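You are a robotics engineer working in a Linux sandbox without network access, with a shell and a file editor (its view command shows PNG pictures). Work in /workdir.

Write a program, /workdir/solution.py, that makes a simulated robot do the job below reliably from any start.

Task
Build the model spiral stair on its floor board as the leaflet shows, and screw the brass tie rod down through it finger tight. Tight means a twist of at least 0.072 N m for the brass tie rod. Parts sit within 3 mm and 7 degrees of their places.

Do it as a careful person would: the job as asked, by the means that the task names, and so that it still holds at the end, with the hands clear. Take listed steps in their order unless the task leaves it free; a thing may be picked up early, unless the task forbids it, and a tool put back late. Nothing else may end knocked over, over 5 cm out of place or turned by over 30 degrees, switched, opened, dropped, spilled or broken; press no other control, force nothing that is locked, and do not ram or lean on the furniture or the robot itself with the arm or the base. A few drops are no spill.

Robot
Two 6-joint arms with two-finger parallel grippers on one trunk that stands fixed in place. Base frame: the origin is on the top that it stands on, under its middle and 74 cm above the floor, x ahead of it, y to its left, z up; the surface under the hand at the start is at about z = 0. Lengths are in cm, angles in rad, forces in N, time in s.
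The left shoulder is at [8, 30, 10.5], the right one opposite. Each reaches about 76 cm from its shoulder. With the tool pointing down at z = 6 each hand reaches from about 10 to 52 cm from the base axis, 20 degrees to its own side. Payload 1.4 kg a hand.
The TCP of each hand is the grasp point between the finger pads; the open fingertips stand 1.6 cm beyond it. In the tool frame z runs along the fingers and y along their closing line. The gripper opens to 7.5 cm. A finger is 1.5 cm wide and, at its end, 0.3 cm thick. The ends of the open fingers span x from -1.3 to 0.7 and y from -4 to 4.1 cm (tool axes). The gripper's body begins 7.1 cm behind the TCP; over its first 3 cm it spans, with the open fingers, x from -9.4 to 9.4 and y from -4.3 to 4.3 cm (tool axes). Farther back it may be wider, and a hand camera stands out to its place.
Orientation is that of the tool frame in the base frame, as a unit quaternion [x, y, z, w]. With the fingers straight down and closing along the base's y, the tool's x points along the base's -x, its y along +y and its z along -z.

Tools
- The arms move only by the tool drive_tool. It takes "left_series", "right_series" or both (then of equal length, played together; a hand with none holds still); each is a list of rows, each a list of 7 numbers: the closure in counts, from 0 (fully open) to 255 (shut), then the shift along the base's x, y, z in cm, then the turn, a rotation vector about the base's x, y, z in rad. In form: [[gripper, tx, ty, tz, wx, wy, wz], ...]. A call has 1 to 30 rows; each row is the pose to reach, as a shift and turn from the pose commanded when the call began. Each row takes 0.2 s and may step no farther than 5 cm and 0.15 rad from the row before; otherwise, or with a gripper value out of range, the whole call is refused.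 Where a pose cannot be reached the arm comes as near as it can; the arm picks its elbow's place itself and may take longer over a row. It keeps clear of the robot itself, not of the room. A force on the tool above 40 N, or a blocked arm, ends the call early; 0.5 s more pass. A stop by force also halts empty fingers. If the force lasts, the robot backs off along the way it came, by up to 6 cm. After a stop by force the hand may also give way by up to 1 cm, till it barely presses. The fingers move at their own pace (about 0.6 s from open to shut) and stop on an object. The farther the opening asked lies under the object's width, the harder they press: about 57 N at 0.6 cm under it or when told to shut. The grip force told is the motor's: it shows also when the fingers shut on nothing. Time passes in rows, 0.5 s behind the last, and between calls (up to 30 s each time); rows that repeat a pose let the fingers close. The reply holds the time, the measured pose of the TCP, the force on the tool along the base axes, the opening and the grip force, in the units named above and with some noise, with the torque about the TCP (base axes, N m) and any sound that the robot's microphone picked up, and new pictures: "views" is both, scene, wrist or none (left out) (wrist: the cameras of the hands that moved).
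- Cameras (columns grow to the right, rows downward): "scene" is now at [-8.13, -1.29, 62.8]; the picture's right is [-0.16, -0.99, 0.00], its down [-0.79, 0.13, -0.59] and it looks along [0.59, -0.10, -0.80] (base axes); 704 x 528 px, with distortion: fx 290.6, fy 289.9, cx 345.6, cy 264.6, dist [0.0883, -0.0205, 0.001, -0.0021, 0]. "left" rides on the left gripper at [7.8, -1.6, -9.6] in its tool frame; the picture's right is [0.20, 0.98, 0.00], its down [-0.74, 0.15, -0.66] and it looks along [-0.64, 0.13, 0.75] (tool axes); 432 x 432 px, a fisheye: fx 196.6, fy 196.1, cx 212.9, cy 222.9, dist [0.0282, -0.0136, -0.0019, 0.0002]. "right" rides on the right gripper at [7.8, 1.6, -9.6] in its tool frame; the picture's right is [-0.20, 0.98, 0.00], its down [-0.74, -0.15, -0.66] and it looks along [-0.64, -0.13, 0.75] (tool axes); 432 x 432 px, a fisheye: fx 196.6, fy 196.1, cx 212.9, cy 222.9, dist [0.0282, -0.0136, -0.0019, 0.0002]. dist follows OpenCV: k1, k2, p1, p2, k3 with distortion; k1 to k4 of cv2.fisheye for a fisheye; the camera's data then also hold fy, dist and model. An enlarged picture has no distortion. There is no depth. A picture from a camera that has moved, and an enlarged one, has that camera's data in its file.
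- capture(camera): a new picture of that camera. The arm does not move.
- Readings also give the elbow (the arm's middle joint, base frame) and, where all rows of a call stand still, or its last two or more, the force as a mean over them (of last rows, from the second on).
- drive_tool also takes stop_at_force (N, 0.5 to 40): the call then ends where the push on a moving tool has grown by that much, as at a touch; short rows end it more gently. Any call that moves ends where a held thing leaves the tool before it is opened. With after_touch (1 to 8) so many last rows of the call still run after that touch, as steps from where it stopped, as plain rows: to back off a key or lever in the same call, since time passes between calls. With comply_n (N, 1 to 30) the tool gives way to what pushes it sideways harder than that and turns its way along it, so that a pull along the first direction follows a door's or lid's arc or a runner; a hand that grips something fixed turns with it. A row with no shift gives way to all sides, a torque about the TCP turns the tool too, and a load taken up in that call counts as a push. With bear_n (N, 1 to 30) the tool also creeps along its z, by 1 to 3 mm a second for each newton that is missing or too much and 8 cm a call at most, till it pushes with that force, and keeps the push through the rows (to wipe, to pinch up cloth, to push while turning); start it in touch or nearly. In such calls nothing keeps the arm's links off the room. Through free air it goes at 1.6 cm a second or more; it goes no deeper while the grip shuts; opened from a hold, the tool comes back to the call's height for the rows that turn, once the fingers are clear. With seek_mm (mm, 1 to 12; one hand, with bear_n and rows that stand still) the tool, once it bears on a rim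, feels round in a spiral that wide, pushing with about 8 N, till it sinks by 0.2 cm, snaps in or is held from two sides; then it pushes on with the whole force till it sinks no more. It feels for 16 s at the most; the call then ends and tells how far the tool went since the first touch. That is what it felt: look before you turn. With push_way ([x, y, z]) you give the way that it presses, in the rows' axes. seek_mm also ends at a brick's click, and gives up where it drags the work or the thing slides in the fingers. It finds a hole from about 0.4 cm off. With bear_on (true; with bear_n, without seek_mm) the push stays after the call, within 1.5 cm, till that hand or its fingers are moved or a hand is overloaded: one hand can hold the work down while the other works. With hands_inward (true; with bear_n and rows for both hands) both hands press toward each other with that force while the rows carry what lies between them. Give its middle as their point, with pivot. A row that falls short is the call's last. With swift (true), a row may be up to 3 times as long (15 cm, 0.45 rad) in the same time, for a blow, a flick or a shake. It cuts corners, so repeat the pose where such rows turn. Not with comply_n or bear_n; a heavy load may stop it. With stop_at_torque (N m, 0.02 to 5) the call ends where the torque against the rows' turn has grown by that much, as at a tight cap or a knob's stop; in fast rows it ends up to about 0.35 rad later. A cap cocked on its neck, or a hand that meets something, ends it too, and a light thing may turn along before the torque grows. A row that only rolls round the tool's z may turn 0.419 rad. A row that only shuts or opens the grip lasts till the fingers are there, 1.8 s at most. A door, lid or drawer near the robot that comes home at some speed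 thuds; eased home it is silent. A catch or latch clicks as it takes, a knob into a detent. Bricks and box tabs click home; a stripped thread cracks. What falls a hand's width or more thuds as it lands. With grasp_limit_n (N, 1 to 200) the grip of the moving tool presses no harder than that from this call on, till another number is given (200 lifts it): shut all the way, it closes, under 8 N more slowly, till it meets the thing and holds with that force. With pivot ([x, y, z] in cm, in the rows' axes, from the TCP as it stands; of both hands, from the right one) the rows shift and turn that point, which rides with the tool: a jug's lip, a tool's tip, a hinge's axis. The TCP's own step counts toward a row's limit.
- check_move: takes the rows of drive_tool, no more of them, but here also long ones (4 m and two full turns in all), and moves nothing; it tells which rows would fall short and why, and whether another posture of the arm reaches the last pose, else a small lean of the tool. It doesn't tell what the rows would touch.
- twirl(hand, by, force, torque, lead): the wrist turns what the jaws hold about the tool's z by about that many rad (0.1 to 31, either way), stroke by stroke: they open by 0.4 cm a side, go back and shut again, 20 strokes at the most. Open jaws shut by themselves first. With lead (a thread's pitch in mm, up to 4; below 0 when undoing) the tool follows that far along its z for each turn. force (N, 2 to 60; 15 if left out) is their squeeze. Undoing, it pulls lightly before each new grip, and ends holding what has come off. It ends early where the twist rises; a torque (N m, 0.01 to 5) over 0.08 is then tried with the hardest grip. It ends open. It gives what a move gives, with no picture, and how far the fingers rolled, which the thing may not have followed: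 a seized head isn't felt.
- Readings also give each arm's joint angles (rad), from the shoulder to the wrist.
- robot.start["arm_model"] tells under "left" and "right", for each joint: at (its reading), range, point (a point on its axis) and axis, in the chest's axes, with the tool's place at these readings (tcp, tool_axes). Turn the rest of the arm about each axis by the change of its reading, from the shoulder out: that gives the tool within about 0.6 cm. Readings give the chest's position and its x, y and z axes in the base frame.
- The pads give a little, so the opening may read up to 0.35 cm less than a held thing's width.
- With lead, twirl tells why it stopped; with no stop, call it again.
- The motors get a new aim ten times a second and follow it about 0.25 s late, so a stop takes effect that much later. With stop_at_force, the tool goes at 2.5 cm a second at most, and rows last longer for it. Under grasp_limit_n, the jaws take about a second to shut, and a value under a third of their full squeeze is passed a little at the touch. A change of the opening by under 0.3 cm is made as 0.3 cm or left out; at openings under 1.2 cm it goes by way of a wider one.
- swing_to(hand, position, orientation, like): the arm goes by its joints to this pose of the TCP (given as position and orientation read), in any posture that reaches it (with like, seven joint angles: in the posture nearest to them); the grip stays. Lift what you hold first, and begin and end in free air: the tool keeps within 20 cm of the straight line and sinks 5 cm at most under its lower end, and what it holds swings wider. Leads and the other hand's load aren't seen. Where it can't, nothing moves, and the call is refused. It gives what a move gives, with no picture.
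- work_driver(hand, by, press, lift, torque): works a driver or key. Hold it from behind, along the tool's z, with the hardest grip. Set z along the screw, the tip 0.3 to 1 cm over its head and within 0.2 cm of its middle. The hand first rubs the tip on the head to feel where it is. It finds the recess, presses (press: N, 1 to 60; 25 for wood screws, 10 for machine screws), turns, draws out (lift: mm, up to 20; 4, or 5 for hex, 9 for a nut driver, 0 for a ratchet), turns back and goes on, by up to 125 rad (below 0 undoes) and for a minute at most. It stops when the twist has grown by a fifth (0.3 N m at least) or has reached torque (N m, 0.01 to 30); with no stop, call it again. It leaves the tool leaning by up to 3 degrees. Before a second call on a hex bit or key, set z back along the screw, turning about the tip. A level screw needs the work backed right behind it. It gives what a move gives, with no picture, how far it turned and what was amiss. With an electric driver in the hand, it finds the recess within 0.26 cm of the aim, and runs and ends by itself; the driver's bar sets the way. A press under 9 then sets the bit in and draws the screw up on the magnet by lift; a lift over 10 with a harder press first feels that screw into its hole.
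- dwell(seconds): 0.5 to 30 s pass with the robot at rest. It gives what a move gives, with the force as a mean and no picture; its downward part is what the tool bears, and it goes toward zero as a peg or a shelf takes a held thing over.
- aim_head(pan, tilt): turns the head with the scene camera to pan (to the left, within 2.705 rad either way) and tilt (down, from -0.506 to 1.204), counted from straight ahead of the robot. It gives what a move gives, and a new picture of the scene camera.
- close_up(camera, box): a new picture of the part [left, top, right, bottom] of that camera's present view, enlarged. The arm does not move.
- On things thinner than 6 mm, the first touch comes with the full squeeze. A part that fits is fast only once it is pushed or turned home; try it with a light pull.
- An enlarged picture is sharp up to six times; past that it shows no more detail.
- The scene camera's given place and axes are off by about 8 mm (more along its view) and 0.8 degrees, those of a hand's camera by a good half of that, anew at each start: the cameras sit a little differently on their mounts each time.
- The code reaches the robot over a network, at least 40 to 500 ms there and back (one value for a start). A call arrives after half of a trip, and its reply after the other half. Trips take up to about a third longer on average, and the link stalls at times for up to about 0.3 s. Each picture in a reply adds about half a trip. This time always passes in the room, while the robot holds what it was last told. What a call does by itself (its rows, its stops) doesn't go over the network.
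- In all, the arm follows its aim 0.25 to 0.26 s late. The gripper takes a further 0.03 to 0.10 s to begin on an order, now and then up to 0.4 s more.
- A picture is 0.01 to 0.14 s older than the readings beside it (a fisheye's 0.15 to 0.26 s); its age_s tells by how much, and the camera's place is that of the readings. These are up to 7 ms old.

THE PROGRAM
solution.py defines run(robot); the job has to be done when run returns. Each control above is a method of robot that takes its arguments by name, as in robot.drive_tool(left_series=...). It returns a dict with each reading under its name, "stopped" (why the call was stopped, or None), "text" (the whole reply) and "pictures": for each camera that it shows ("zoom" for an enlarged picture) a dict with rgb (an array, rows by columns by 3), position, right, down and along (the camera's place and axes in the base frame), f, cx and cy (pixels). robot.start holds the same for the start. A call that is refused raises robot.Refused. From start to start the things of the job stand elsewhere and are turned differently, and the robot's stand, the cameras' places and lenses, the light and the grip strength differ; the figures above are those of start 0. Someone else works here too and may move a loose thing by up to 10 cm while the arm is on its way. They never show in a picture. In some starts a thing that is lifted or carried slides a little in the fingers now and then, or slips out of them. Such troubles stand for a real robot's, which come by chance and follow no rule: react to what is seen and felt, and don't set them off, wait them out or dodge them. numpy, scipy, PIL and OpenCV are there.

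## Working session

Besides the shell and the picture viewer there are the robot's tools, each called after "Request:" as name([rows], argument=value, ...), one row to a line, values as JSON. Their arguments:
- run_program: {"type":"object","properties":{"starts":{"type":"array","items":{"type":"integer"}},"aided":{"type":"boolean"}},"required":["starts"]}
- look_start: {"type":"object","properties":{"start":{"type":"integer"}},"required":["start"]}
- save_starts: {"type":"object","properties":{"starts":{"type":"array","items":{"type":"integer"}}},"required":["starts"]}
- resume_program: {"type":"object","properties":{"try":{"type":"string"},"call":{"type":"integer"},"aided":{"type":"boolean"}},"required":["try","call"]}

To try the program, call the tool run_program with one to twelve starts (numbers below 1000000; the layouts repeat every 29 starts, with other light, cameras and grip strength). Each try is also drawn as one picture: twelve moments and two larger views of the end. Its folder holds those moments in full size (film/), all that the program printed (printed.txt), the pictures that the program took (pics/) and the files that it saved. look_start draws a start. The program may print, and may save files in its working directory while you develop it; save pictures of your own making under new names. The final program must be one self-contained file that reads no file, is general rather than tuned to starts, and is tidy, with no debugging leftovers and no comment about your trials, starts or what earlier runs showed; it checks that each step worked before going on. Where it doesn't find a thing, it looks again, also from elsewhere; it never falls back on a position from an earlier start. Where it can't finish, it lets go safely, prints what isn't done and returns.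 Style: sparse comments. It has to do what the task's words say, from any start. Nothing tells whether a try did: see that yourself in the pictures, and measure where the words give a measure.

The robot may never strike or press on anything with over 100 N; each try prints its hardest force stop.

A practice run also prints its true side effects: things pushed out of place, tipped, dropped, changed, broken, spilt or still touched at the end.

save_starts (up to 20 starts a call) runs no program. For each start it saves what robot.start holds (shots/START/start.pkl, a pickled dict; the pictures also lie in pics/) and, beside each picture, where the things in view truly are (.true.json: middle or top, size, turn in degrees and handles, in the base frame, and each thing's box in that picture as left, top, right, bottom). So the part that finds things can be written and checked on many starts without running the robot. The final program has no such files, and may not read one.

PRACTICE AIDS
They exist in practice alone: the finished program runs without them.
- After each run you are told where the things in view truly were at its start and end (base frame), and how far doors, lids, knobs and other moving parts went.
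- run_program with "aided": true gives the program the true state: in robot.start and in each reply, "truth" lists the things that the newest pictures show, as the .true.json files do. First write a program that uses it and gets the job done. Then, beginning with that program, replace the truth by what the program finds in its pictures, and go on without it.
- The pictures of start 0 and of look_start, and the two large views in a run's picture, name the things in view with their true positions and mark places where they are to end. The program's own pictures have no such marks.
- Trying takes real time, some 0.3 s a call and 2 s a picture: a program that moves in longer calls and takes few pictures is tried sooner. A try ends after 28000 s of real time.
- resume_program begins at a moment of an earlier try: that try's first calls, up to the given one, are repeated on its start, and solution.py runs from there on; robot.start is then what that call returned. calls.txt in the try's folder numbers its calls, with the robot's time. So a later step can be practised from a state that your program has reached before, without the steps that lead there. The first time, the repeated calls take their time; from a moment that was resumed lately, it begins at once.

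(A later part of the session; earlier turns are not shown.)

```bash
cd /workdir; cat src/f_2moves.py src/f_3stack.py
```

```text
# ---------------------------------------------------------------- getting about and looking round

class Mover:
    def __init__(self, robot):
        self.link = Link(robot)
        self.world = World(self.link)
        self.arms = self.world.arms
        self.rng = np.random.default_rng(0)

    def wake(self):
        """Calibrates the hand cameras and takes the arms up and out of the scene camera's way."""
        for arm in self.arms:
            arm.calibrate()
            x, y, z = arm.tool[:3, 3]
            corners = [arm.solve(pose(tool_axes(0, tilt), [x, y, height])) for tilt, height in ((0.2, z + 6), (0.5, 25))]
            arm.follow(arm.path([arm.joints] + corners + [arm.parked], 3.5))
        self.link.call('aim_head', pan=0, tilt=1.0)

    def go(self, arm, goals):
        """Takes a free way to the first of these postures, if the robot would also go on to the others."""
        world, route = self.world, None
        if arm.chain.spare(goals).min() > 0:
            route = world.room(arm, world.things()).route(arm, goals[0], arm.gap, world.load(arm))
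        if route is None:
            arm.barred.append(np.nan_to_num(goals[-1]))
            raise Barred('there is no free way')
        DBG.say('route', arm.side, len(route), arm.links(route)[0][:, :3, 3].round(0).tolist())  #D
        arm.check(np.vstack([route, goals[1:]]))
        arm.travel(route)

    def park(self, arm):
        if np.abs(arm.joints - arm.parked).max() > 0.1:
            self.go(arm, arm.parked[None])

    def move(self, arm, *goals):
        for other in self.arms:
            if other is not arm:
                self.park(other)
        self.go(arm, arm.solve(np.array(goals)))

    def back_off(self, arm, margin=2.0):
        """Draws a hand out from among things, upwards or, if empty, also backwards."""
        room, load = self.world.room(arm, self.world.things()), self.world.load(arm)
        for _ in range(4):
            goals = [raised(arm.tool, 3)] + [arm.tool @ pose(None, -3 * UP)] * (load is None)
            goals = [T for T in goals if arm.chain.spare(arm.solve(T)) > 0.01]
            clear = room.clearance(arm, arm.solve(np.array([arm.tool] + goals)), arm.gap, load)
            if clear[0] > margin or not goals:
                return
            arm.line(goals[clear[1:].argmax()], 1.5)

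    def vantages(self, arm, cells, hiding):
        """Safe poses of the tool, each with how much of the cells its camera would show."""
        n = 900
        out = self.rng.uniform(-1.5, 1.5, n) - np.sign(arm.chain.base[1]) * 0.4
        T = np.tile(np.eye(4), (n, 1, 1))
        T[:, :3, :3] = tool_axes(out + self.rng.uniform(-0.9, 0.9, n), self.rng.uniform(0.05, 0.55, n))
        T[:, :3, 3] = arm.chain.base + np.c_[unit(np.c_[np.cos(out), np.sin(out)]) * self.rng.uniform(18, 48, (n, 1)),
                                             self.rng.uniform(13, 25, n)]
        T = T[(arm.chain.spare(arm.solve(T)) > 0.12) & (cdist(T[:, :3, 3], cells).min(1) < 30)]
        if len(T):
            T = T[self.world.room(arm, self.world.things()).clearance(arm, arm.solve(T), OPEN) >= 4]
        return [(self.world.shown(arm.camera.moved(t), hiding + [(arm.body()[0], t)], cells), t) for t in T]

    def explore(self, kinds):
        """Looks with the hands where the scene camera can't, while parts of these kinds are missing."""
        world = self.world
        for _ in range(6):
            if all(world.missing(kind) <= 0 for kind in kinds):
                return
            weight = world.unseen * (cdist(world.CELLS, np.vstack([t.balls for t in world.things()])[:, :3]).min(1) > 1.5)
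            cells = world.CELLS[self.rng.choice(len(weight), 50, p=weight ** 2 / np.square(weight).sum())]
            shown, T, arm = max(((shown, T, arm) for arm in self.arms
                                 for shown, T in self.vantages(arm, cells, [t.body for t in world.fixed()])),
                                key=lambda v: v[0].sum())
            DBG.say('explore', arm.side, shown.sum(), shown @ cells / shown.sum())  #D
            self.acquaint(arm)
            self.move(arm, T)
            world.glance(arm, shown @ cells[:, :2] / shown.sum(), 20)

    def acquaint(self, arm):
        """Has an arm look at the board once, to bring its camera and the scene camera into agreement."""
        world = self.world
        if not arm.acquainted:
            cells = apply(world.board.T, np.vstack([ring(5.5, FLOOR_Z, 4, np.pi / 4), [[0, 0, PEDESTAL_Z]]]))
            views = self.vantages(arm, cells, [t.body for t in (world.rod, world.stand) if t])
            self.move(arm, max(views, key=lambda v: v[0].sum() - 0.03 * np.linalg.norm(v[1][:3, 3] - cells[-1]))[1])
            self.seek_stair(arm, arm.look(), [arm.body()])

    def seek(self, arm, view, hiding, kind, known):
        """Searches a hand camera's picture for a large thing near its place; gives its pose in the tool's frame."""
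        for tool in arm.doubtful_tool():
            found = detect([kind], view.moved(tool), [(s, tool @ T) for s, T in hiding], known[:2, 3] - 14, known[:2, 3] + 14, 3, [known])
            if found:
                return fit(kind.solids, inv(tool) @ found[0].T, [view], hiding, 0.4)[0]
        raise Halted(f'the {kind.name} is not to be seen')

    def seek_stair(self, arm, view, hiding):
        world = self.world
        B = self.seek(arm, view, hiding, world.stair(view.moved(arm.tool)), world.board.T)
        DBG.say('seek stair', between(arm.tool @ B, world.board.T) * U)  #D
        DBG.draw('stair', [view], [(world.stair_model(), B)], hiding)  #D
        if np.linalg.norm(between(arm.levelled(B), world.board.T) * [1, 1, 0, 0, 0, 15]) > 1.5 and not world.board_in_place():
            raise Halted('the board has been moved')
        arm.anchor(B, world.board.T)
        arm.acquainted = True

    def fit_stair(self, arm, views, others, reach):
        """The board's pose in the tool's frame, and the share of the stair's edges that agree with it."""
        stair, B = self.world.stair_model(), inv(arm.tool) @ self.world.board.T
        if reach > 0.3:
            B, share, _ = fit(stair, B, views[:1], others, reach)
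            if share < 0.55:
                self.seek_stair(arm, views[0], others)
                B = inv(arm.tool) @ self.world.board.T
        return fit(stair, B, views, others, 0.25)[:2]

    def survey(self):
        """Finds everything anew, with the arms out of the way."""
        world = self.world
        for arm in self.arms:
            self.park(arm)
        if not (world.find_board() and world.find_stack()):
            self.link.call('aim_head', pan=self.rng.uniform(-0.4, 0.4), tilt=self.rng.uniform(0.85, 1.15))
            raise Halted('the stair is not to be seen as it should stand')
        if world.leaflet is None:
            world.find_leaflet()
        if not world.held or world.held.kind is not ROD:
            world.find_rod()
        world.parts = []
        if len(world.stack) <= TREADS:
            world.find_parts()
        DBG.say('parts', [(p.kind.name[0], *show(p.T)[[0, 1, 3]].round().tolist()) for p in world.parts])  #D
        if not world.held:
            self.explore([TREAD, LANDING])
# ---------------------------------------------------------------- stacking

HOPELESS = 30.0


def approach(level):
    """A part's last poses over its seat, kept off the rail of the tread below."""
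    return [pose(None, [0, 1.5, max(3.0, 9.5 - seat(level)[2, 3])]), pose(None, [0, 0.5, 1.9]), np.eye(4)]


class Stacker(Mover):
    def lifting(self, kind, T, things):
        """The effort of lifting a part from T, for each arm and grasp."""
        stages = [raised(T, h) for h in (0, 3, 8)]
        return np.array([effort(arm, self.world.room(arm, things), stages, GRASPS[kind].poses) for arm in self.arms])

    def seating(self, level):
        world, grasps = self.world, GRASPS[kind_at(level)]
        stages = [world.board.T @ seat(level) @ T for T in approach(level)[::-1]]
        costs = []
        for arm in self.arms:
            room = world.room(arm, world.fixed(level))
            local = apply(inv(stages[0]), room.balls[:, :3])
            room.balls = room.balls[(local[:, 2] + room.balls[:, 3] > 0) & (np.linalg.norm(local, axis=1) > 2)]
            costs.append(grasps.cost + effort(arm, room, stages, grasps.poses))
        return np.array(costs)

    def choose(self):
        """The next move as arm, part, grasp and the place on the table to take it to (None: to its seat)."""
        world = self.world
        level, parts = len(world.stack), world.parts
        levels = range(level, TREADS + 1)
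        seats = {k: self.seating(k) for k in levels}
        now = [self.lifting(p.kind, p.T, world.things(p)) + 3 * p.failures for p in parts]
        later = [{k: self.lifting(p.kind, p.T, world.fixed(k)) for k in (3, 6, 9) if k > level} for p in parts]
        cost = np.full((len(parts), len(levels)), 1e4)
        for (i, p), k in itertools.product(enumerate(parts), levels):
            if p.kind is kind_at(k):
                lift = now[i] if k == level else later[i][3 * math.ceil(k / 3)]
                cost[i, k - level] = min((lift + seats[k]).min(), HOPELESS * (1 + np.isinf(lift).all() * (1 + (k == level))))
        cost[:, 0] -= 200
        order = {level + k: i for i, k in zip(*linear_sum_assignment(cost))}
        DBG.say('plan', [(int(k), int(i), round(float(cost[i, k - level] + 200 * (k == level)), 1)) for k, i in sorted(order.items())])  #D
        for k, i in order.items():
            if cost[i, k - level] == 2 * HOPELESS and np.isfinite(now[i]).any():
                move = self.restage(parts[i], now[i], seats[k])
                if move:
                    return move
        i = order.get(level)
        if i is None or parts[i].kind is not kind_at(level):
            raise Halted(f'no {kind_at(level).name} is to be seen')
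        total = now[i] + seats[level]
        if total.min() < HOPELESS:
            a, g = np.unravel_index(total.argmin(), total.shape)
            return self.arms[a], parts[i], GRASPS[parts[i].kind].poses[g], None
        move = self.restage(parts[i], now[i], seats[level])
        if move is None:
            raise Halted(f'the {parts[i].kind.name} is out of reach')
        return move

    def restage(self, part, lift, seating):
        """A move to a bare place on the table from which the part can be seated."""
        world, kind = self.world, part.kind
        for arm in self.arms:
            self.park(arm)
        view = world.scene()
        bare = (np.ptp(view.rgb, axis=2) < 28) & (view.rgb.mean(2) > 110)
        others = [t for t in world.parts if t is not part] + world.fixed(TREADS)
        taken = np.vstack([t.balls for t in others])[:, :2]
        foot = kind.balls[kind.balls[:, 2] < 1, :3]
        foot = np.vstack([ring(2.5, 0, 8), 1.3 * foot, foot])
        best, spots = (np.inf, None), 0
        for x, y, turn in self.rng.uniform([10, -42, -np.pi], [world.back - 4, 42, np.pi], (3000, 3)):
            T = pose(rz(turn), [x, y, 0])
            points = apply(T, foot)
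            own = cdist(points[:, :2], part.balls[:, :2]).min(1) < 1.5
            if cdist(points[:, :2], taken).min() < 2 or not (own | (view.sample(view.project(points), bare * 1.0) > 0.9)).all():
                continue
            there = self.lifting(kind, T, others)
            first = lift + there + GRASPS[kind].cost
            cost = 0.5 * first.min() + min((there + seating).min(), 2 * HOPELESS + 0.2 * np.linalg.norm(T[:2, 3] - [26, 0]))
            if cost < best[0]:
                a, g = np.unravel_index(first.argmin(), first.shape)
                best = cost, (self.arms[a], part, GRASPS[kind].poses[g], T)
            spots += 1
            if spots > 150 and best[0] < HOPELESS or spots > 500:
                break
        DBG.say('restage', kind.name, show(part.T), best[0], best[1] and show(best[1][3]), spots)  #D
        return best[1]

    def pick(self, arm, part, grasp):
        """Lifts a part, unless it is no longer as it was planned for."""
        world, kind, planned = self.world, part.kind, part.T
        self.acquaint(arm)
        self.move(arm, raised(part.T, 8) @ grasp, part.T @ grasp)
        if part not in world.glance(arm, part.T[:2, 3], target=part):
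            world.parts.remove(part)
            raise Halted(f'a {kind.name} is gone')
        if part.kind is not kind or np.linalg.norm(between(planned, part.T) * [1, 1, 1, 8, 8, 8]) > 2:
            return
        if np.isinf(effort(arm, world.room(arm, world.things(part)), [raised(part.T, h) for h in (0, 3, 8)], grasp[None])[0]):
            return
        arm.check(arm.solve(raised(part.T, -0.2)[None] @ grasp))
        arm.line(raised(part.T, 2.5) @ grasp)
        L = inv(arm.tool) @ part.T
        views = [arm.look(), arm.look(apply(L, HUB_BOX), 1.6)]
        others = [arm.body()] + [(t.kind.solids, inv(arm.tool) @ t.T) for t in world.things(part) if t.distance(part) < 22]
        L, share = self.track(kind, L, views, others, 0.6)
        DBG.say('near', between(arm.tool @ L, part.T) * U, share)  #D
        DBG.draw('near', views, [(kind.solids, L)], others)  #D
        if share < 0.6 or np.linalg.norm(between(arm.tool @ L, part.T)[:3]) > 1.2:
            part.failures += 1
            arm.line(raised(arm.tool, 5.5))
            return
        arm.anchor(L, part.T)
        arm.line(raised(part.T, 0.2) @ grasp, 0.7)
        if np.abs(arm.settle(part.T @ grasp, near=(0.1, 0.1, 0.08), angle=0.03) * [1, 1, 1.5, 4, 4, 4]).max() > 0.35:
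            arm.barred.append(arm.solve(part.T @ grasp))
            arm.line(raised(arm.tool, 8))
            return
        L = inv(arm.tool) @ part.T
        arm.grip(0)
        DBG.say('gripped', arm.gap, arm.read('gripper_force'), between(grasp, inv(L)) * U)  #D
        if not 1.5 < arm.gap < 2.4:
            part.failures += 1
            raise Halted('the grasp missed')
        world.parts.remove(part)
        L[1, 3] = 0
        world.held = Hold(arm, part, L)
        arm.line(raised(arm.tool, 8))
        self.in_hand()

    def track(self, kind, L, views, others, reach):
        """Fits a part near a pose in the tool's frame; if that fits badly, from poses slid along the fingers, too."""
        best = L, 0.0
        for attempt in range(14):
            T = L
            if attempt:
                turn = rot([0, self.rng.normal() * 0.012 * attempt, 0])
                T = pose(turn, self.rng.normal(size=3) * [1, 0.2, 1] * 0.035 * attempt) @ L
            if attempt or reach > 0.3:
                T = fit(kind.solids, T, views[:1], others, max(reach, 0.6))[0]
            T, share, _ = fit(kind.solids, T, views, others, 0.2)
            if share > best[1] + 0.06:
                best = T, share
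            if best[1] > 0.78 - 0.015 * attempt:
                break
        return best

    def in_hand(self):
        hold = self.world.held
        arm, kind, L = hold.arm, hold.kind, hold.L
        views = [arm.look(), arm.look(apply(L, HUB_BOX), 1.4)]
        T, share = self.track(kind, L, views, [arm.body()], 0.4)
        DBG.say('in hand', between(L, T) * U, share, arm.gap)  #D
        DBG.draw('held', views, [(kind.solids, T)], [arm.body()])  #D
        DBG.keep('held', views, L=T, gap=arm.gap)  #D
        if share < 0.55 or arm.gap < 1.2:
            raise Halted(f'the {kind.name} is not in the fingers as it should be')
        hold.L = T
        return T

    def local_seat(self, B, views, others):
        """The next seat, from the topmost part rather than from the board as a whole."""
        world, level = self.world, len(self.world.stack)
        if level == 0:
            foot = fit(BOARD.solids[-4:], B, views, others + [(BOARD.solids[:-4], B)], 0.15, sigma=[0.05] * 3 + [1e-4] * 3)[0]
            return foot @ seat(0)
        below = [(BOARD.solids, B)] + [(TREAD.solids, B @ T) for T in world.stack[:-1]]
        top = inv(B) @ fit(TREAD.solids, B @ world.stack[-1], views, others + below, 0.15, sigma=(0.1, 0.1, 0.1, 0.003, 0.003, 0.05))[0]
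        twist = wrap(heading(top) - heading(seat(level - 1)))
        world.stack[-1] = seat(level - 1) @ pose(rz(twist))
        DBG.say('   top', show(inv(seat(level - 1)) @ top) * [10, 10, 10, 1, 1, 1])  #D
        return B @ pose(None, top[:3, 3] - seat(level - 1)[:3, 3]) @ seat(level) @ pose(rz(twist - np.clip(twist, -0.02, 0.02)))

    def sight(self, arm, kind, L, reach=0.25):
        """The held part and its seat, both in the tool's frame."""
        world, level = self.world, len(self.world.stack)
        stair = world.stair_model()
        B = inv(arm.tool) @ world.board.T
        below = apply(B @ seat(level), block([-1.2, 1.2], [-1.2, 1.2], [-1.3, 0]))
        views = [arm.look(), arm.look(np.vstack([apply(L, HUB_BOX), below]))]
        L, held = self.track(kind, L, views, [arm.body(), (stair, B)], 0.25)
        others = [arm.body(), (kind.solids, L)]
        B, share = self.fit_stair(arm, views, others, reach)
        S = self.local_seat(B, views, others)
        DBG.say('sight: part in seat', show(inv(S) @ L) * [10, 10, 10, 1, 1, 1], held, share, 'innov', between(arm.tool @ B, world.board.T) * U, 'F', arm.read('contact_force'))  #D
        DBG.draw('sight', views, [(kind.solids, L), (stair, B)], [arm.body()])  #D
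        DBG.keep('sight', views, L=L, B=B, gap=arm.gap, stack=list(world.stack))  #D
        if min(held, share) < 0.5:
            raise Halted(f'the {kind.name} or its seat is not to be seen')
        arm.anchor(B, world.board.T)
        if world.held:
            world.held.L = L
        return L, S

    def poise(self, L, target, aside):
        """Brings the held part to where lowering it leads onto the spigot, or that far aside of it."""
        arm, kind = self.world.held.arm, self.world.held.kind
        for _ in range(5):
            poised = nudge(raised(target, SPIGOT - 0.05), np.r_[aside, 0, 0, 0] - 0.35 * arm.dip(L)[1])
            if np.linalg.norm(between(arm.tool @ L, poised)[:3]) > 0.6:
                arm.line(raised(poised, 0.1) @ inv(L), 1.2)
            arm.settle(poised, L, (0.05, 0.05, 0.13))
            L, S = self.sight(arm, kind, L)
            target = arm.tool @ S
            miss = between(target, arm.tool @ L)
            miss += arm.dip(L)[1] * (miss[2] - SPIGOT + 0.05) - np.r_[aside, 0, 0, 0]
            if np.linalg.norm(miss[:2]) < 0.08 and np.abs(miss[3:]).max() < 0.035:
                break
        return L, target, np.linalg.norm(miss[:2]) < 0.2 and np.abs(miss[3:]).max() < 0.06

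    def descend(self, L, target):
        """Lowers the held part while it stays on its line, pressing harder where friction holds it up."""
        arm = self.world.held.arm
        miss, press = between(target, arm.tool @ L), 0.0
        for _ in range(6):
            arm.lower(L, min(miss[2], 0.6) + press)
            before, miss = miss, between(target, arm.tool @ L)
            if miss[2] < 0.1 or np.linalg.norm(miss[:2]) > 0.3:
                break
            if before[2] - miss[2] < 0.04:
                if press > 0.9 or miss[2] > SPIGOT:
                    break
                press += 0.5
        if press:
            arm.send([arm.joints])

    def mate(self, L, target):
        """Works the held part down onto the spigot."""
        arm, kind = self.world.held.arm, self.world.held.kind
        # The camera judges depth less well than width, so further tries go along its line of sight.
        along = unit(arm.tool[:3, :3] @ (L[:3, 3] - arm.camera.eye) * [1, 1, 0])
        for shift in (0, -0.07, 0.07, 0, -0.14, 0.14):
            L, target, ready = self.poise(L, target, shift * along)
            if not ready:
                continue
            self.descend(L, target)
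            L, S = self.sight(arm, kind, L)
            target, height = arm.tool @ S, (inv(S) @ L)[2, 3]
            if height < 0.22:
                return L
            arm.lower(L, height - SPIGOT - 0.3)
        raise Halted(f'the {kind.name} will not go onto its seat')

    def release(self, arm, kind, L):
        """Lets go of a part on its seat; gives its pose and the seat's, and whether it sits."""
        arm.grip(OPEN)
        self.world.held = None
        for _ in range(2):
            L, S = self.sight(arm, kind, L)
            miss = between(np.eye(4), inv(S) @ L)
            if miss[2] < 0.2 and np.linalg.norm(miss[:3]) < 0.45 and np.abs(miss[3:5]).max() < 0.05 and abs(miss[5]) < 0.1:
                return L, S, True
            self.link.call('dwell', seconds=1.5)
        return L, S, False

    def place(self):
        world, level, hold = self.world, len(self.world.stack), self.world.held
        arm, kind, L = hold.arm, hold.kind, hold.L
        over, beside, _ = approach(level)
        self.move(arm, world.board.T @ seat(level) @ over @ inv(L))
        L, S = self.sight(arm, kind, L, 1.0)
        target = arm.tool @ S
        arm.line(target @ beside @ inv(L), 1.2)
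        for _ in range(3):
            L, S, sits = self.release(arm, kind, self.mate(L, target))
            if sits:
                break
            target = arm.tool @ S
            arm.grip(0)
            if not 1.5 < arm.gap < 2.4:
                raise Halted(f'the {kind.name} does not sit')
            world.held = hold
            arm.lower(L, -SPIGOT - 0.2)
            L, S = self.sight(arm, kind, L)
        else:
            raise Halted(f'the {kind.name} does not sit')
        twist = wrap(heading(inv(seat(level)) @ inv(world.board.T) @ arm.tool @ L))
        world.stack.append(seat(level) @ pose(rz(twist)))
        DBG.say('SEATED', level, np.degrees(twist))  #D
        self.back_off(arm, 1.0)

    def set_down(self, T):
        world = self.world
        arm, part = world.held.arm, world.held.thing
        self.move(arm, raised(T, 8) @ inv(world.held.L), T @ inv(world.held.L))
        L = self.in_hand()
        arm.line(raised(T, 1.0) @ inv(L))
        arm.line(raised(T, -0.2) @ inv(L), 0.4)
        arm.grip(OPEN)
        world.held = None
        part.T = T
        world.parts.append(part)
        arm.line(raised(arm.tool, 8))
        if part not in world.glance(arm, T[:2, 3], target=part):
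            raise Halted(f'the {part.kind.name} does not stand where it was put')

    def step(self):
        arm, part, grasp, spot = self.choose()
        DBG.say('CHOSE', arm.side, part.kind.name, show(part.T), 'grasp yaw', np.degrees(math.atan2(-grasp[1, 0], -grasp[0, 0])), 'tilt', math.acos(-grasp[2, 2]), spot is not None and show(spot))  #D
        self.pick(arm, part, grasp)
        if self.world.held and spot is not None:
            self.set_down(spot)
```

```bash
cd /workdir; cat src/f_4rod.py src/f_5screw.py src/f_6job.py
```

```text
# ---------------------------------------------------------------- the tie rod

YAWS = np.radians(np.arange(-180, 180, 10))
KNOB_BOX = block([-1.2, 1.2], [-1.2, 1.2], [ROD_SHAFT - 1.2, ROD_SHAFT + 2.4])
MOUTH_BOX = block([-1, 1], [-1, 1], [TOP, TOP + 1.5])
OVER = TOP + 1.6


def knob_grasp(yaw, tilt):
    """The tool's pose in the rod's frame with the knob between the finger pads."""
    R = tool_axes(yaw, tilt)
    return pose(R, (ROD_SHAFT + 0.8) * UP - R @ [-0.25, 0, 0.8])


class Threader(Stacker):
    def round_column(self, arm):
        """The room, but for the rod and the column that it goes into."""
        world = self.world
        room = world.room(arm, world.things(world.rod))
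        room.balls = room.balls[np.linalg.norm(room.balls[:, :2] - world.board.T[:2, 3], axis=1) > 1.5]
        return room

    def threading(self, arm, grasps):
        """The effort of lowering the rod through the column with the best of these grasps, and its first and last yaw."""
        world, room = self.world, self.round_column(arm)
        axis = world.board.T[:3, 3]
        cost = np.array([effort(arm, room, [pose(None, axis + h * UP)], grasps) for h in np.linspace(OVER, ROD_REST + 0.3, 9)])
        sightline = axis - world.whole.eye
        in_the_way = np.clip(0.9 - np.abs(wrap(YAWS - math.atan2(sightline[1], sightline[0]))), 0, 1)
        plans = []
        for i, j in itertools.product(np.flatnonzero(np.isfinite(cost[0])), np.flatnonzero(np.isfinite(cost[-1]))):
            way = cost[np.arange(9), np.round(np.interp(np.arange(9), [1, 6], [i, j])).astype(int)]
            plans.append((way.max() + way.mean() + 15 * in_the_way[i] + 0.1 * abs(i - j), tuple(YAWS[[i, j]])))
        return min(plans, default=(np.inf, None))

    def plan_rod(self):
        """The arm and the grasp with which to take the rod."""
        world, plans = self.world, []
        foot = pose(None, world.rod.T[:3, 3])
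        for arm, tilt in itertools.product(self.arms, (0.9, 1.0, 1.1, 1.2)):
            grasps = np.array([knob_grasp(yaw, tilt) for yaw in YAWS])
            room = world.room(arm, world.things(world.rod))
            take = np.maximum(effort(arm, room, [raised(foot, h) for h in (0, 3, 7)], grasps),
                              effort(arm, room, [foot], grasps @ pose(None, -5 * UP)))
            plans.append((take.min() + self.threading(arm, grasps)[0] + 10 * tilt, arm, grasps[take.argmin()]))
        cost, arm, grasp = min(plans, key=lambda p: p[0])
        DBG.say('rod plan', cost, arm.side, 'tilt', math.acos(-grasp[2, 2]), 'yaw', np.degrees(math.atan2(grasp[1, 2], grasp[0, 2])))  #D
        if np.isinf(cost):
            raise Halted('the tie rod is out of reach')
        return arm, grasp

    def rod_views(self, arm, L):
        return [arm.look(), arm.look(apply(L, KNOB_BOX))]

    def take_rod(self):
        """Draws the rod out of its stand, unless that has been moved."""
        world = self.world
        if world.rod is None:
            raise Halted('the tie rod is not to be seen')
        arm, grasp = self.plan_rod()
        self.acquaint(arm)
        self.move(arm, pose(None, world.rod.T[:3, 3]) @ grasp @ pose(None, -5 * UP))
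        view, tool = arm.look(), arm.tool
        rack = self.seek(arm, view, [arm.body()], RACK, world.stand.T)
        moved = np.linalg.norm(between(tool @ rack, world.stand.T)[:2]) > 2.5
        world.stand.T = upright(tool @ rack) if moved else pose(rz(heading(tool @ rack)), world.stand.T[:3, 3])
        world.rod.T = pose(None, world.stand.T[:3, 3] + ROD_FOOT * UP)
        DBG.say('rack', between(tool @ rack, world.stand.T) * U)  #D
        DBG.draw('rack', [view], [(RACK.solids, rack)], [arm.body()])  #D
        arm.anchor(rack, world.stand.T)
        if moved:
            return
        L = inv(arm.tool) @ world.rod.T
        others = [arm.body(), (STAND.solids, rack)]
        views = self.rod_views(arm, L)
        L, share, _ = fit_rod(L, views, others, 0.6)
        DBG.say('rod', between(arm.tool @ L, world.rod.T) * U, share)  #D
        DBG.draw('rod', views, [(ROD.solids, L)], others)  #D
        rod = arm.tool @ L
        rod[:3, :3] = onto(UP, rod[:3, 2])
        arm.line(rod @ grasp, 1.2)
        arm.settle(rod @ grasp, near=(0.07, 0.07, 0.08), angle=0.02)
        L = inv(arm.tool) @ rod
        arm.grip(0, 20)
        DBG.say('gripped rod', arm.gap, arm.read('gripper_force'))  #D
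        if not 1.1 < arm.gap < 1.9:
            raise Halted('the grasp missed the knob')
        world.held, world.rod = Hold(arm, world.rod, L), None
        arm.line(raised(arm.tool, 7), 0.8)

    def rod_in_hand(self):
        """The held rod's pose in the tool's frame, with its heading that of the hand."""
        hold = self.world.held
        arm = hold.arm
        views = self.rod_views(arm, hold.L) + [arm.look(apply(hold.L, block([-1, 1], [-1, 1], [-1, 1.5])))]
        L, share, _ = fit_rod(hold.L, views, [arm.body()], 0.6)
        DBG.say('rod held', between(hold.L, L) * U, share, arm.gap)  #D
        DBG.draw('rodheld', views, [(ROD.solids, L)], [arm.body()])  #D
        DBG.keep('rodheld', views, L=L, gap=arm.gap)  #D
        if share < 0.55 or arm.gap < 1.1:
            raise Halted('the tie rod is not in the fingers as it should be')
        hold.L = L @ pose(rz(math.atan2(L[2, 1], L[2, 0])))
        return hold.L

    def mouth(self, B, views, others, reach=0.15):
        """The top of the loose column, with the board's axes, near the board's pose B."""
        stair, n = self.world.stair_model(), len(LANDING.solids)
        rest = stair[:-n] + stair[2 - n:], B
        top = fit(LANDING.solids[:2], B @ self.world.stack[-1], views, others + [rest], reach, sigma=[reach / 3] * 3 + [1e-4] * 3)[0]
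        return pose(B[:3, :3], apply(top, RISE * UP))

    def sight_rod(self, arm, L, reach=0.5, correct=True):
        """The held rod and the column's mouth, both in the tool's frame."""
        world = self.world
        stair, B = world.stair_model(), inv(arm.tool) @ world.board.T
        views = self.rod_views(arm, L)
        B = fit(stair, B, views[:1], [arm.body(), (ROD.solids, L)], reach)[0]
        views.append(arm.look(apply(B, MOUTH_BOX), 1.0))
        L, held, _ = fit_rod(L, views, [arm.body(), (stair, B)], 0.3)
        others = [arm.body(), (ROD.solids, L)]
        B, share, _ = fit(stair, B, views, others, 0.25)
        M = self.mouth(B, views, others)
        DBG.say('sight rod', show(inv(M) @ L), 'mouth', (inv(B) @ M)[:3, 3], 'knob', apply(L, [0, 0, ROD_SHAFT + 0.55]), held, share, 'innov', between(arm.tool @ M, raised(world.board.T, TOP)) * U, 'F', arm.read('contact_force'))  #D
        DBG.draw('sightrod', views, [(ROD.solids, L), (stair, B)], [arm.body()])  #D
        DBG.keep('sightrod', views, L=L, B=B, M=M, gap=arm.gap)  #D
        if min(held, share) < 0.5 or arm.gap < 1.1:
            raise Halted('the tie rod or the column is not to be seen')
        if correct:
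            arm.anchor(B, world.board.T)
        return L, M

    def second_sight(self, arm, L, M, top):
        """The held rod, turned about its knob to where both cameras agree that the tip is; None if they don't."""
        rod, seen = inv(M) @ L, self.world.watch(top)
        if seen is None:
            return None
        view, top = seen
        B, hiding = top @ inv(self.world.stack[-1]), self.world.arm_bodies()[:-1]
        N = self.mouth(B, [view], hiding + [(ROD.solids, raised(B, TOP) @ rod)])
        tip, eye = rod[:3, 3], apply(inv(N), view.eye)
        others, fits = hiding + [(self.world.stair_model(), B)], []
        for aside in np.outer([0, -0.3, 0.3, -0.6, 0.6], unit(np.cross(UP, eye))):
            fits.append(fit_rod(N @ pose(None, aside) @ rod, [view], others, 0.5, sigma=(1, 1, 1, 0.02, 0.02, 0.02)))
            if fits[-1][1] > 0.85:
                break
        far, share, _ = max(fits, key=lambda f: f[2])
        other = (inv(N) @ far)[:3, 3]
        ray, across = unit(other - eye), unit(np.cross(UP, apply(inv(M), arm.camera.eye)))
        hidden = np.isfinite(cast(hiding, view.eye, unit(N[:3, 3] - view.eye)[None])[0][0])
        DBG.say('   second sight', other, share, hidden, len(fits))  #D
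        DBG.draw('far', [view], [(ROD.solids, far)], hiding)  #D
        DBG.keep('far', [view], T=far, N=N, guess=N @ rod)  #D
        if share < 0.6 or hidden or np.linalg.norm(np.cross(ray, other - tip)) > 1.0:
            return None
        hand = np.outer(across, across) / 0.05 ** 2 + np.diag(1 / np.square([0.5, 0.5, 0.12]))
        scene = (np.eye(3) - np.outer(ray, ray)) / 0.04 ** 2
        tip = np.linalg.solve(hand + scene, hand @ tip + scene @ other)
        return M @ pose(onto(rod[:3, 2], apply(rod, ROD_SHAFT * UP) - tip) @ rod[:3, :3], tip)

    def enter(self, yaw, top):
        """Pecks at the column's mouth till the tip is in it."""
        hold = self.world.held
        arm = hold.arm
        for attempt in range(8):
            aside = self.rng.normal(size=3) * [1, 1, 0] * 0.04 * max(attempt - 1, 0)
            for _ in range(7):
                near, M = self.sight_rod(arm, hold.L)
                both = self.second_sight(arm, near, M, top)
                hold.L = L = near if both is None else both
                mouth, drift = (arm.tool @ M)[:3, 3] + aside, arm.dip(L)[1][:3]
                tip = (arm.tool @ L)[:3, 3] - mouth
                miss = np.linalg.norm(tip + tip[2] * drift)
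                DBG.say('   tip', tip, 'miss', miss)  #D
                if miss < 0.1 and tip[2] < 0.7:
                    break
                if tip[2] < 0.15:
                    arm.lower(L, tip[2] - 0.5)
                goal = pose(rz(yaw), mouth - (0.4 if miss < 0.4 else 0.9) * drift)
                arm.settle(goal, L, (0.05, 0.05, 0.13), (0.03, 0.03, 0.2), 4)
            else:
                continue
            for _ in range(3):
                left = (arm.tool @ L)[2, 3] - mouth[2] + 0.6
                if left > 0.15:
                    arm.lower(L, min(left, 0.5))
            now, M = self.sight_rod(arm, L, correct=False)
            depth = -(inv(M) @ now)[2, 3]
            if depth > 0.3:
                return
            arm.lower(L, -0.5 - max(depth, 0))
        raise Halted('the tie rod will not go into the column')

    def thread(self, yaws, rest):
        """Lowers the rod through the loose column, steering so that its top stays where it stood."""
        world, top, steer, stalls = self.world, rest, np.zeros(6), 0
        hold, arm = world.held, world.held.arm
        mouth, to_mouth = raised(pose(None, world.board.T[:3, 3]), TOP), pose(None, RISE * UP)
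        aim = (arm.tool @ hold.L)[2, 3]
        for _ in range(25):
            L, along = hold.L, pose(None, (TOP - aim) * UP)
            goal = nudge(mouth, steer) @ pose(rz(np.interp(aim, [ROD_REST + 4.2, TOP - 0.6], yaws[::-1])))
            arm.line(goal @ inv(L @ along), 0.6)
            arm.settle(goal, L @ along, (0.13, 0.13, 0.5), (0.02, 0.02, 0.2), 3)
            views = self.rod_views(arm, L)
            now, share, _ = fit_rod(L, views, [arm.body(), (world.stair_model(), inv(arm.tool) @ world.board.T)], 0.3)
            slip = apply(inv(L) @ now, ROD_SHAFT * UP) - ROD_SHAFT * UP
            if share > 0.5 and abs(slip[2]) > 0.15:
                hold.L = L @ pose(None, slip[2] * UP)
            height = (arm.tool @ hold.L)[2, 3]
            seen, lean = world.watch(top, 0.8), np.zeros(6)
            if seen:
                top = seen[1]
                lean = between(rest @ to_mouth, top @ to_mouth) * [1, 1, 0, 1, 1, 0]
            DBG.say('thread', aim, height, 'lean', lean * U, 'steer', steer * U, 'slip', slip, share, 'F', arm.read('contact_force'))  #D
            steer -= lean * ([0.7] * 3 + [0.5 * (height < TOP - 3)] * 3)
            stalls += height > aim + 0.8
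            if stalls > 3 or arm.gap < 1.1:
                break
            if np.linalg.norm(lean[:2]) < 0.35:
                if height < ROD_REST + 0.55:
                    return
                aim = max(ROD_REST + 0.2, min(aim, height) - (1.5 if height > TOP - 2 else 2.5))
        raise Halted('the tie rod sticks in the column')

    def bed(self):
        """Sets the rod's tip down on the thread, since even a short drop can throw the loose column over."""
        arm, L = self.world.held.arm, self.world.held.L
        for depth in (0.3, 0.3, 0.5, 0.7):
            before = (arm.tool @ L)[2, 3]
            arm.lower(L, depth)
            height = (arm.tool @ L)[2, 3]
            DBG.say('bed', before, height, arm.read('contact_force'))  #D
            if height < ROD_REST - 0.3 or before - height < 0.1 * depth and (depth > 0.3 or height < ROD_REST + 0.1):
                break
        arm.send([arm.joints])

    def insert_rod(self):
        world = self.world
        arm, L = world.held.arm, self.rod_in_hand()
        cost, yaws = self.threading(arm, np.array([pose(rz(yaw)) @ inv(L) for yaw in YAWS]))
        DBG.say('threading', cost, yaws and np.degrees(yaws))  #D
        if np.isinf(cost):
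            raise Halted('the column is out of reach')
        top = world.board.T @ world.stack[-1]
        self.move(arm, pose(rz(yaws[0]), world.board.T[:3, 3] + (OVER + 0.5) * UP) @ inv(L))
        world.held.L = self.sight_rod(arm, self.rod_in_hand(), 1.5)[0]
        seen = world.watch(top, 0.8)
        if seen is None:
            raise Halted('the column is not where it was')
        save_state(self, 'over')  #D
        self.enter(yaws[0], seen[1])
        try:
            self.thread(yaws, seen[1])
            self.bed()
        finally:
            arm.grip(2.1, 20)
            arm.grip(OPEN)
            world.held, world.rod = None, Thing(ROD, pose(None, world.board.T[:3, 3] + ROD_REST * UP))
        DBG.say('RELEASED', world.watch(seen[1], 0.8) and DBG.true('brass tie rod'), DBG.true('stair landing'))  #D
        arm.line(arm.tool @ pose(None, -4 * UP), 0.8)
# ---------------------------------------------------------------- screwing the rod down

PITCH, TIGHT = 0.07, 0.13


def turning_grasp(yaw, tilt):
    """As knob_grasp, but with the fingertips above the knob's underside, clear of the column."""
    R = tool_axes(yaw, tilt)
    return pose(R, polar(-0.2, yaw, ROD_SHAFT + 0.37) - R @ [0.4, 0, 1.6])


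class Crank:
    """One hand's way round the knob."""

    def __init__(self, arm, world, tilt):
        self.arm, self.world, self.tilt = arm, world, tilt

    @property
    def yaw(self):
        return heading(self.arm.tool @ inv(turning_grasp(0, self.tilt)))

    def grasp(self, yaw):
        return self.world.rod.T @ turning_grasp(yaw, self.tilt)

    def swing(self, goal, press=0.0, stride=0.12, **options):
        yaws = np.linspace(self.yaw, goal, 2 + int(abs(goal - self.yaw) / stride))[1:]
        qs = self.arm.solve(np.array([raised(self.grasp(yaw), -press) for yaw in yaws]))
        if not self.arm.chain.spare(qs).min() > -0.02:
            raise Halted('the knob is out of reach')
        self.arm.follow(qs, **options)

    def stroke(self, goal, press):
        """Turns the gripped knob; tells whether the twist ended that."""
        try:
            self.swing(goal, press, 0.09, stop_at_torque=TIGHT)
        except Halted as stop:
            if 'torque' in str(stop):
                return True
            if 'left the tool' not in str(stop):
                raise
        return False


class Screwer(Threader):
    def plan_turn(self):
        """Arm, tilt and the widest run of yaws, clockwise, through which the hand can turn the knob."""
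        plans = []
        stages = [pose(None, self.world.board.T[:3, 3] + (TOP - ROD_SHAFT + h) * UP) for h in (0, 1.0)]
        for arm, tilt in itertools.product(self.arms, (0.3, 0.4, 0.45, 0.5, 0.6, 0.7)):
            cost = effort(arm, self.round_column(arm), stages, np.array([turning_grasp(yaw, tilt) for yaw in YAWS]))
            for i, j in itertools.combinations(range(len(YAWS)), 2):
                if j - i > 2:
                    plans.append((cost[i:j + 1].max() + 6 * tilt - min(j - i, 10), arm, tilt, YAWS[[j, i]]))
        cost, *plan = min(plans, key=lambda p: p[0])
        DBG.say('turn plan', cost, plan[0].side, plan[1], np.degrees(plan[2]))  #D
        if np.isinf(cost):
            raise Halted('the knob is out of reach')
        return plan

    def sight_knob(self, arm, reach=0.5):
        """Corrects the arm by the knob; gives the gap between the knob and the column."""
        world = self.world
        stair, rod = world.stair_model(), inv(world.board.T) @ world.rod.T
        views = [arm.look()]
        B = self.fit_stair(arm, views, [arm.body(), (ROD.solids, inv(arm.tool) @ world.rod.T)], reach)[0]
        views.append(arm.look(apply(B @ rod, KNOB_BOX), 1.3))
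        B, share, _ = fit(stair, B, views, [arm.body(), (ROD.solids, B @ rod)], 0.25)
        B = self.mouth(B, views, [arm.body(), (ROD.solids, B @ rod)], 0.3) @ pose(None, -TOP * UP)
        local, others = [v.moved(inv(B)) for v in views], [(arm.body()[0], inv(B)), (stair, np.eye(4))]
        rod, own, _ = fit_rod(rod, local, others, reach * 0.6, sigma=(0.02, 0.02, 1, 1e-4, 1e-4, 1e-4))
        knob = apply(rod, ROD_SHAFT * UP)
        DBG.say('sight knob', knob - TOP * UP, 'in hand', apply(B @ rod, [0, 0, ROD_SHAFT + 0.55]), share, own, 'innov', between(arm.tool @ raised(B, 0) @ pose(None, TOP * UP), raised(world.board.T, TOP)) * U)  #D
        DBG.draw('knob', views, [(ROD.solids, B @ rod), (stair, B)], [arm.body()])  #D
        DBG.keep('knob', views, L=B @ rod, B=B, gap=arm.gap)  #D
        if share < 0.45 or own < 0.4:
            raise Halted('the knob is not to be seen')
        arm.anchor(B @ pose(None, knob * [1, 1, 0]), world.board.T)
        return knob[2] - TOP

    def screw(self):
        """Turns the knob in strokes till it lies on the column and twice running stops the hand by its twist."""
        world = self.world
        arm, tilt, (first, last) = self.plan_turn()
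        crank, middle = Crank(arm, world, tilt), (first + last) / 2

        def believe(gap):
            world.rod.T = pose(None, world.board.T[:3, 3] + (TOP - ROD_SHAFT + max(gap, 0)) * UP)
            return gap

        self.acquaint(arm)
        self.move(arm, crank.grasp(middle) @ pose(None, -4 * UP))
        believe(self.sight_knob(arm, 1.5))
        arm.line(crank.grasp(middle), 1.2)
        self.sight_knob(arm)
        for yaw in np.linspace(last, first, 4):
            crank.swing(yaw)
            start = gap = self.sight_knob(arm)
        believe(gap)
        save_state(self, 'crank')  #D
        stops, turned, look = 0, 0.0, False
        while turned < 16 * 2 * np.pi:
            if turned:
                crank.swing(first)
            if look or gap < 0.2 or self.rng.random() < 0.3:
                gap = believe(0.5 * gap + 0.5 * self.sight_knob(arm))
            arm.settle(crank.grasp(first), near=(0.15, 0.15, 0.11), angle=0.035, rounds=3)
            arm.grip(0, 20 if gap > 0.2 else 40)
            press = min(0.1 + 0.01 * turned, 0.3) if gap > start - 0.12 and gap > 0.3 else 0
            stopped = 1.25 < arm.gap < 1.65 and crank.stroke(last, press)
            angle = first - crank.yaw
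            DBG.say('STROKE', round(np.degrees(angle)), 'gap', gap, 'grip', arm.gap, arm.read('gripper_force'), 'stopped', stopped, 'M', arm.read('wrist_torque'), DBG.true('brass tie rod'), DBG.true('stair landing')[-1:], DBG.true('stair floor board'))  #D
            arm.grip(2.5, 20)
            stops = stops + 1 if stopped and (angle < 0.7 or not stops) else 0
            if stops >= 2 and gap < 0.17:
                arm.line(arm.tool @ pose(None, -4 * UP), 1.2)
                return
            if stops > 4:
                raise Halted('the tie rod binds before it is down')
            gap = believe(gap - PITCH * angle / (2 * np.pi))
            turned, look = turned + max(angle, 1.0), angle < first - last - 0.2
        raise Halted('the tie rod does not come tight')
# ---------------------------------------------------------------- the whole job

class Builder(Screwer):
    SETBACKS = 12

    def __init__(self, robot):
        super().__init__(robot)
        self.troubles = (Halted, robot.Refused)
        self.tight = False

    def advance(self):
        world, hold = self.world, self.world.held
        if hold is None:
            if len(world.stack) <= TREADS:
                self.step()
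            elif not world.threaded:
                self.take_rod()
            else:
                self.screw()
                self.tight = True
        elif hold.kind is ROD:
            self.insert_rod()
        elif hold.kind is kind_at(len(world.stack)) and hold.failures < 2:
            if hold.failures:
                self.in_hand()
            self.place()
        else:
            self.set_down(hold.thing.T)

    def recover(self):
        """Opens empty fingers and draws both hands clear."""
        world = self.world
        if world.held:
            world.held.failures += 1
            if world.held.arm.gap < 1.1:
                world.held = None
        for arm in self.arms:
            if world.load(arm) is None and abs(arm.gap - OPEN) > 0.3:
                arm.grip(OPEN)
            self.back_off(arm)

    def work(self):
        for setback in range(self.SETBACKS):
            try:
                if setback:
                    self.recover()
                else:
                    self.wake()
                self.survey()
                for _ in range(60):
                    try:
                        self.advance()
                    except Barred:
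                        DBG.say('BARRED', DBG.where())  #D
                        if self.world.held:
                            self.world.held.failures += 1
                    DBG.check(self)  #D
                    if self.tight:
                        return None
                trouble = 'it goes on for too long'
            except self.troubles as error:
                trouble = str(error)
                DBG.say('SETBACK', trouble, DBG.where())  #D
                DBG.setback(self, trouble)  #D
        return trouble

    def withdraw(self):
        for action in [self.recover] + [functools.partial(self.park, arm) for arm in self.arms]:
            with contextlib.suppress(*self.troubles):
                action()


def run(robot):
    builder = Builder(robot)
    trouble = builder.work()
    builder.withdraw()
    if trouble:
        world = builder.world
        print(f'Not done ({trouble}): {len(world.stack)} of {TREADS + 1} parts are stacked, and the tie rod is',
              'not tight.' if world.threaded else 'not in the column.')
```

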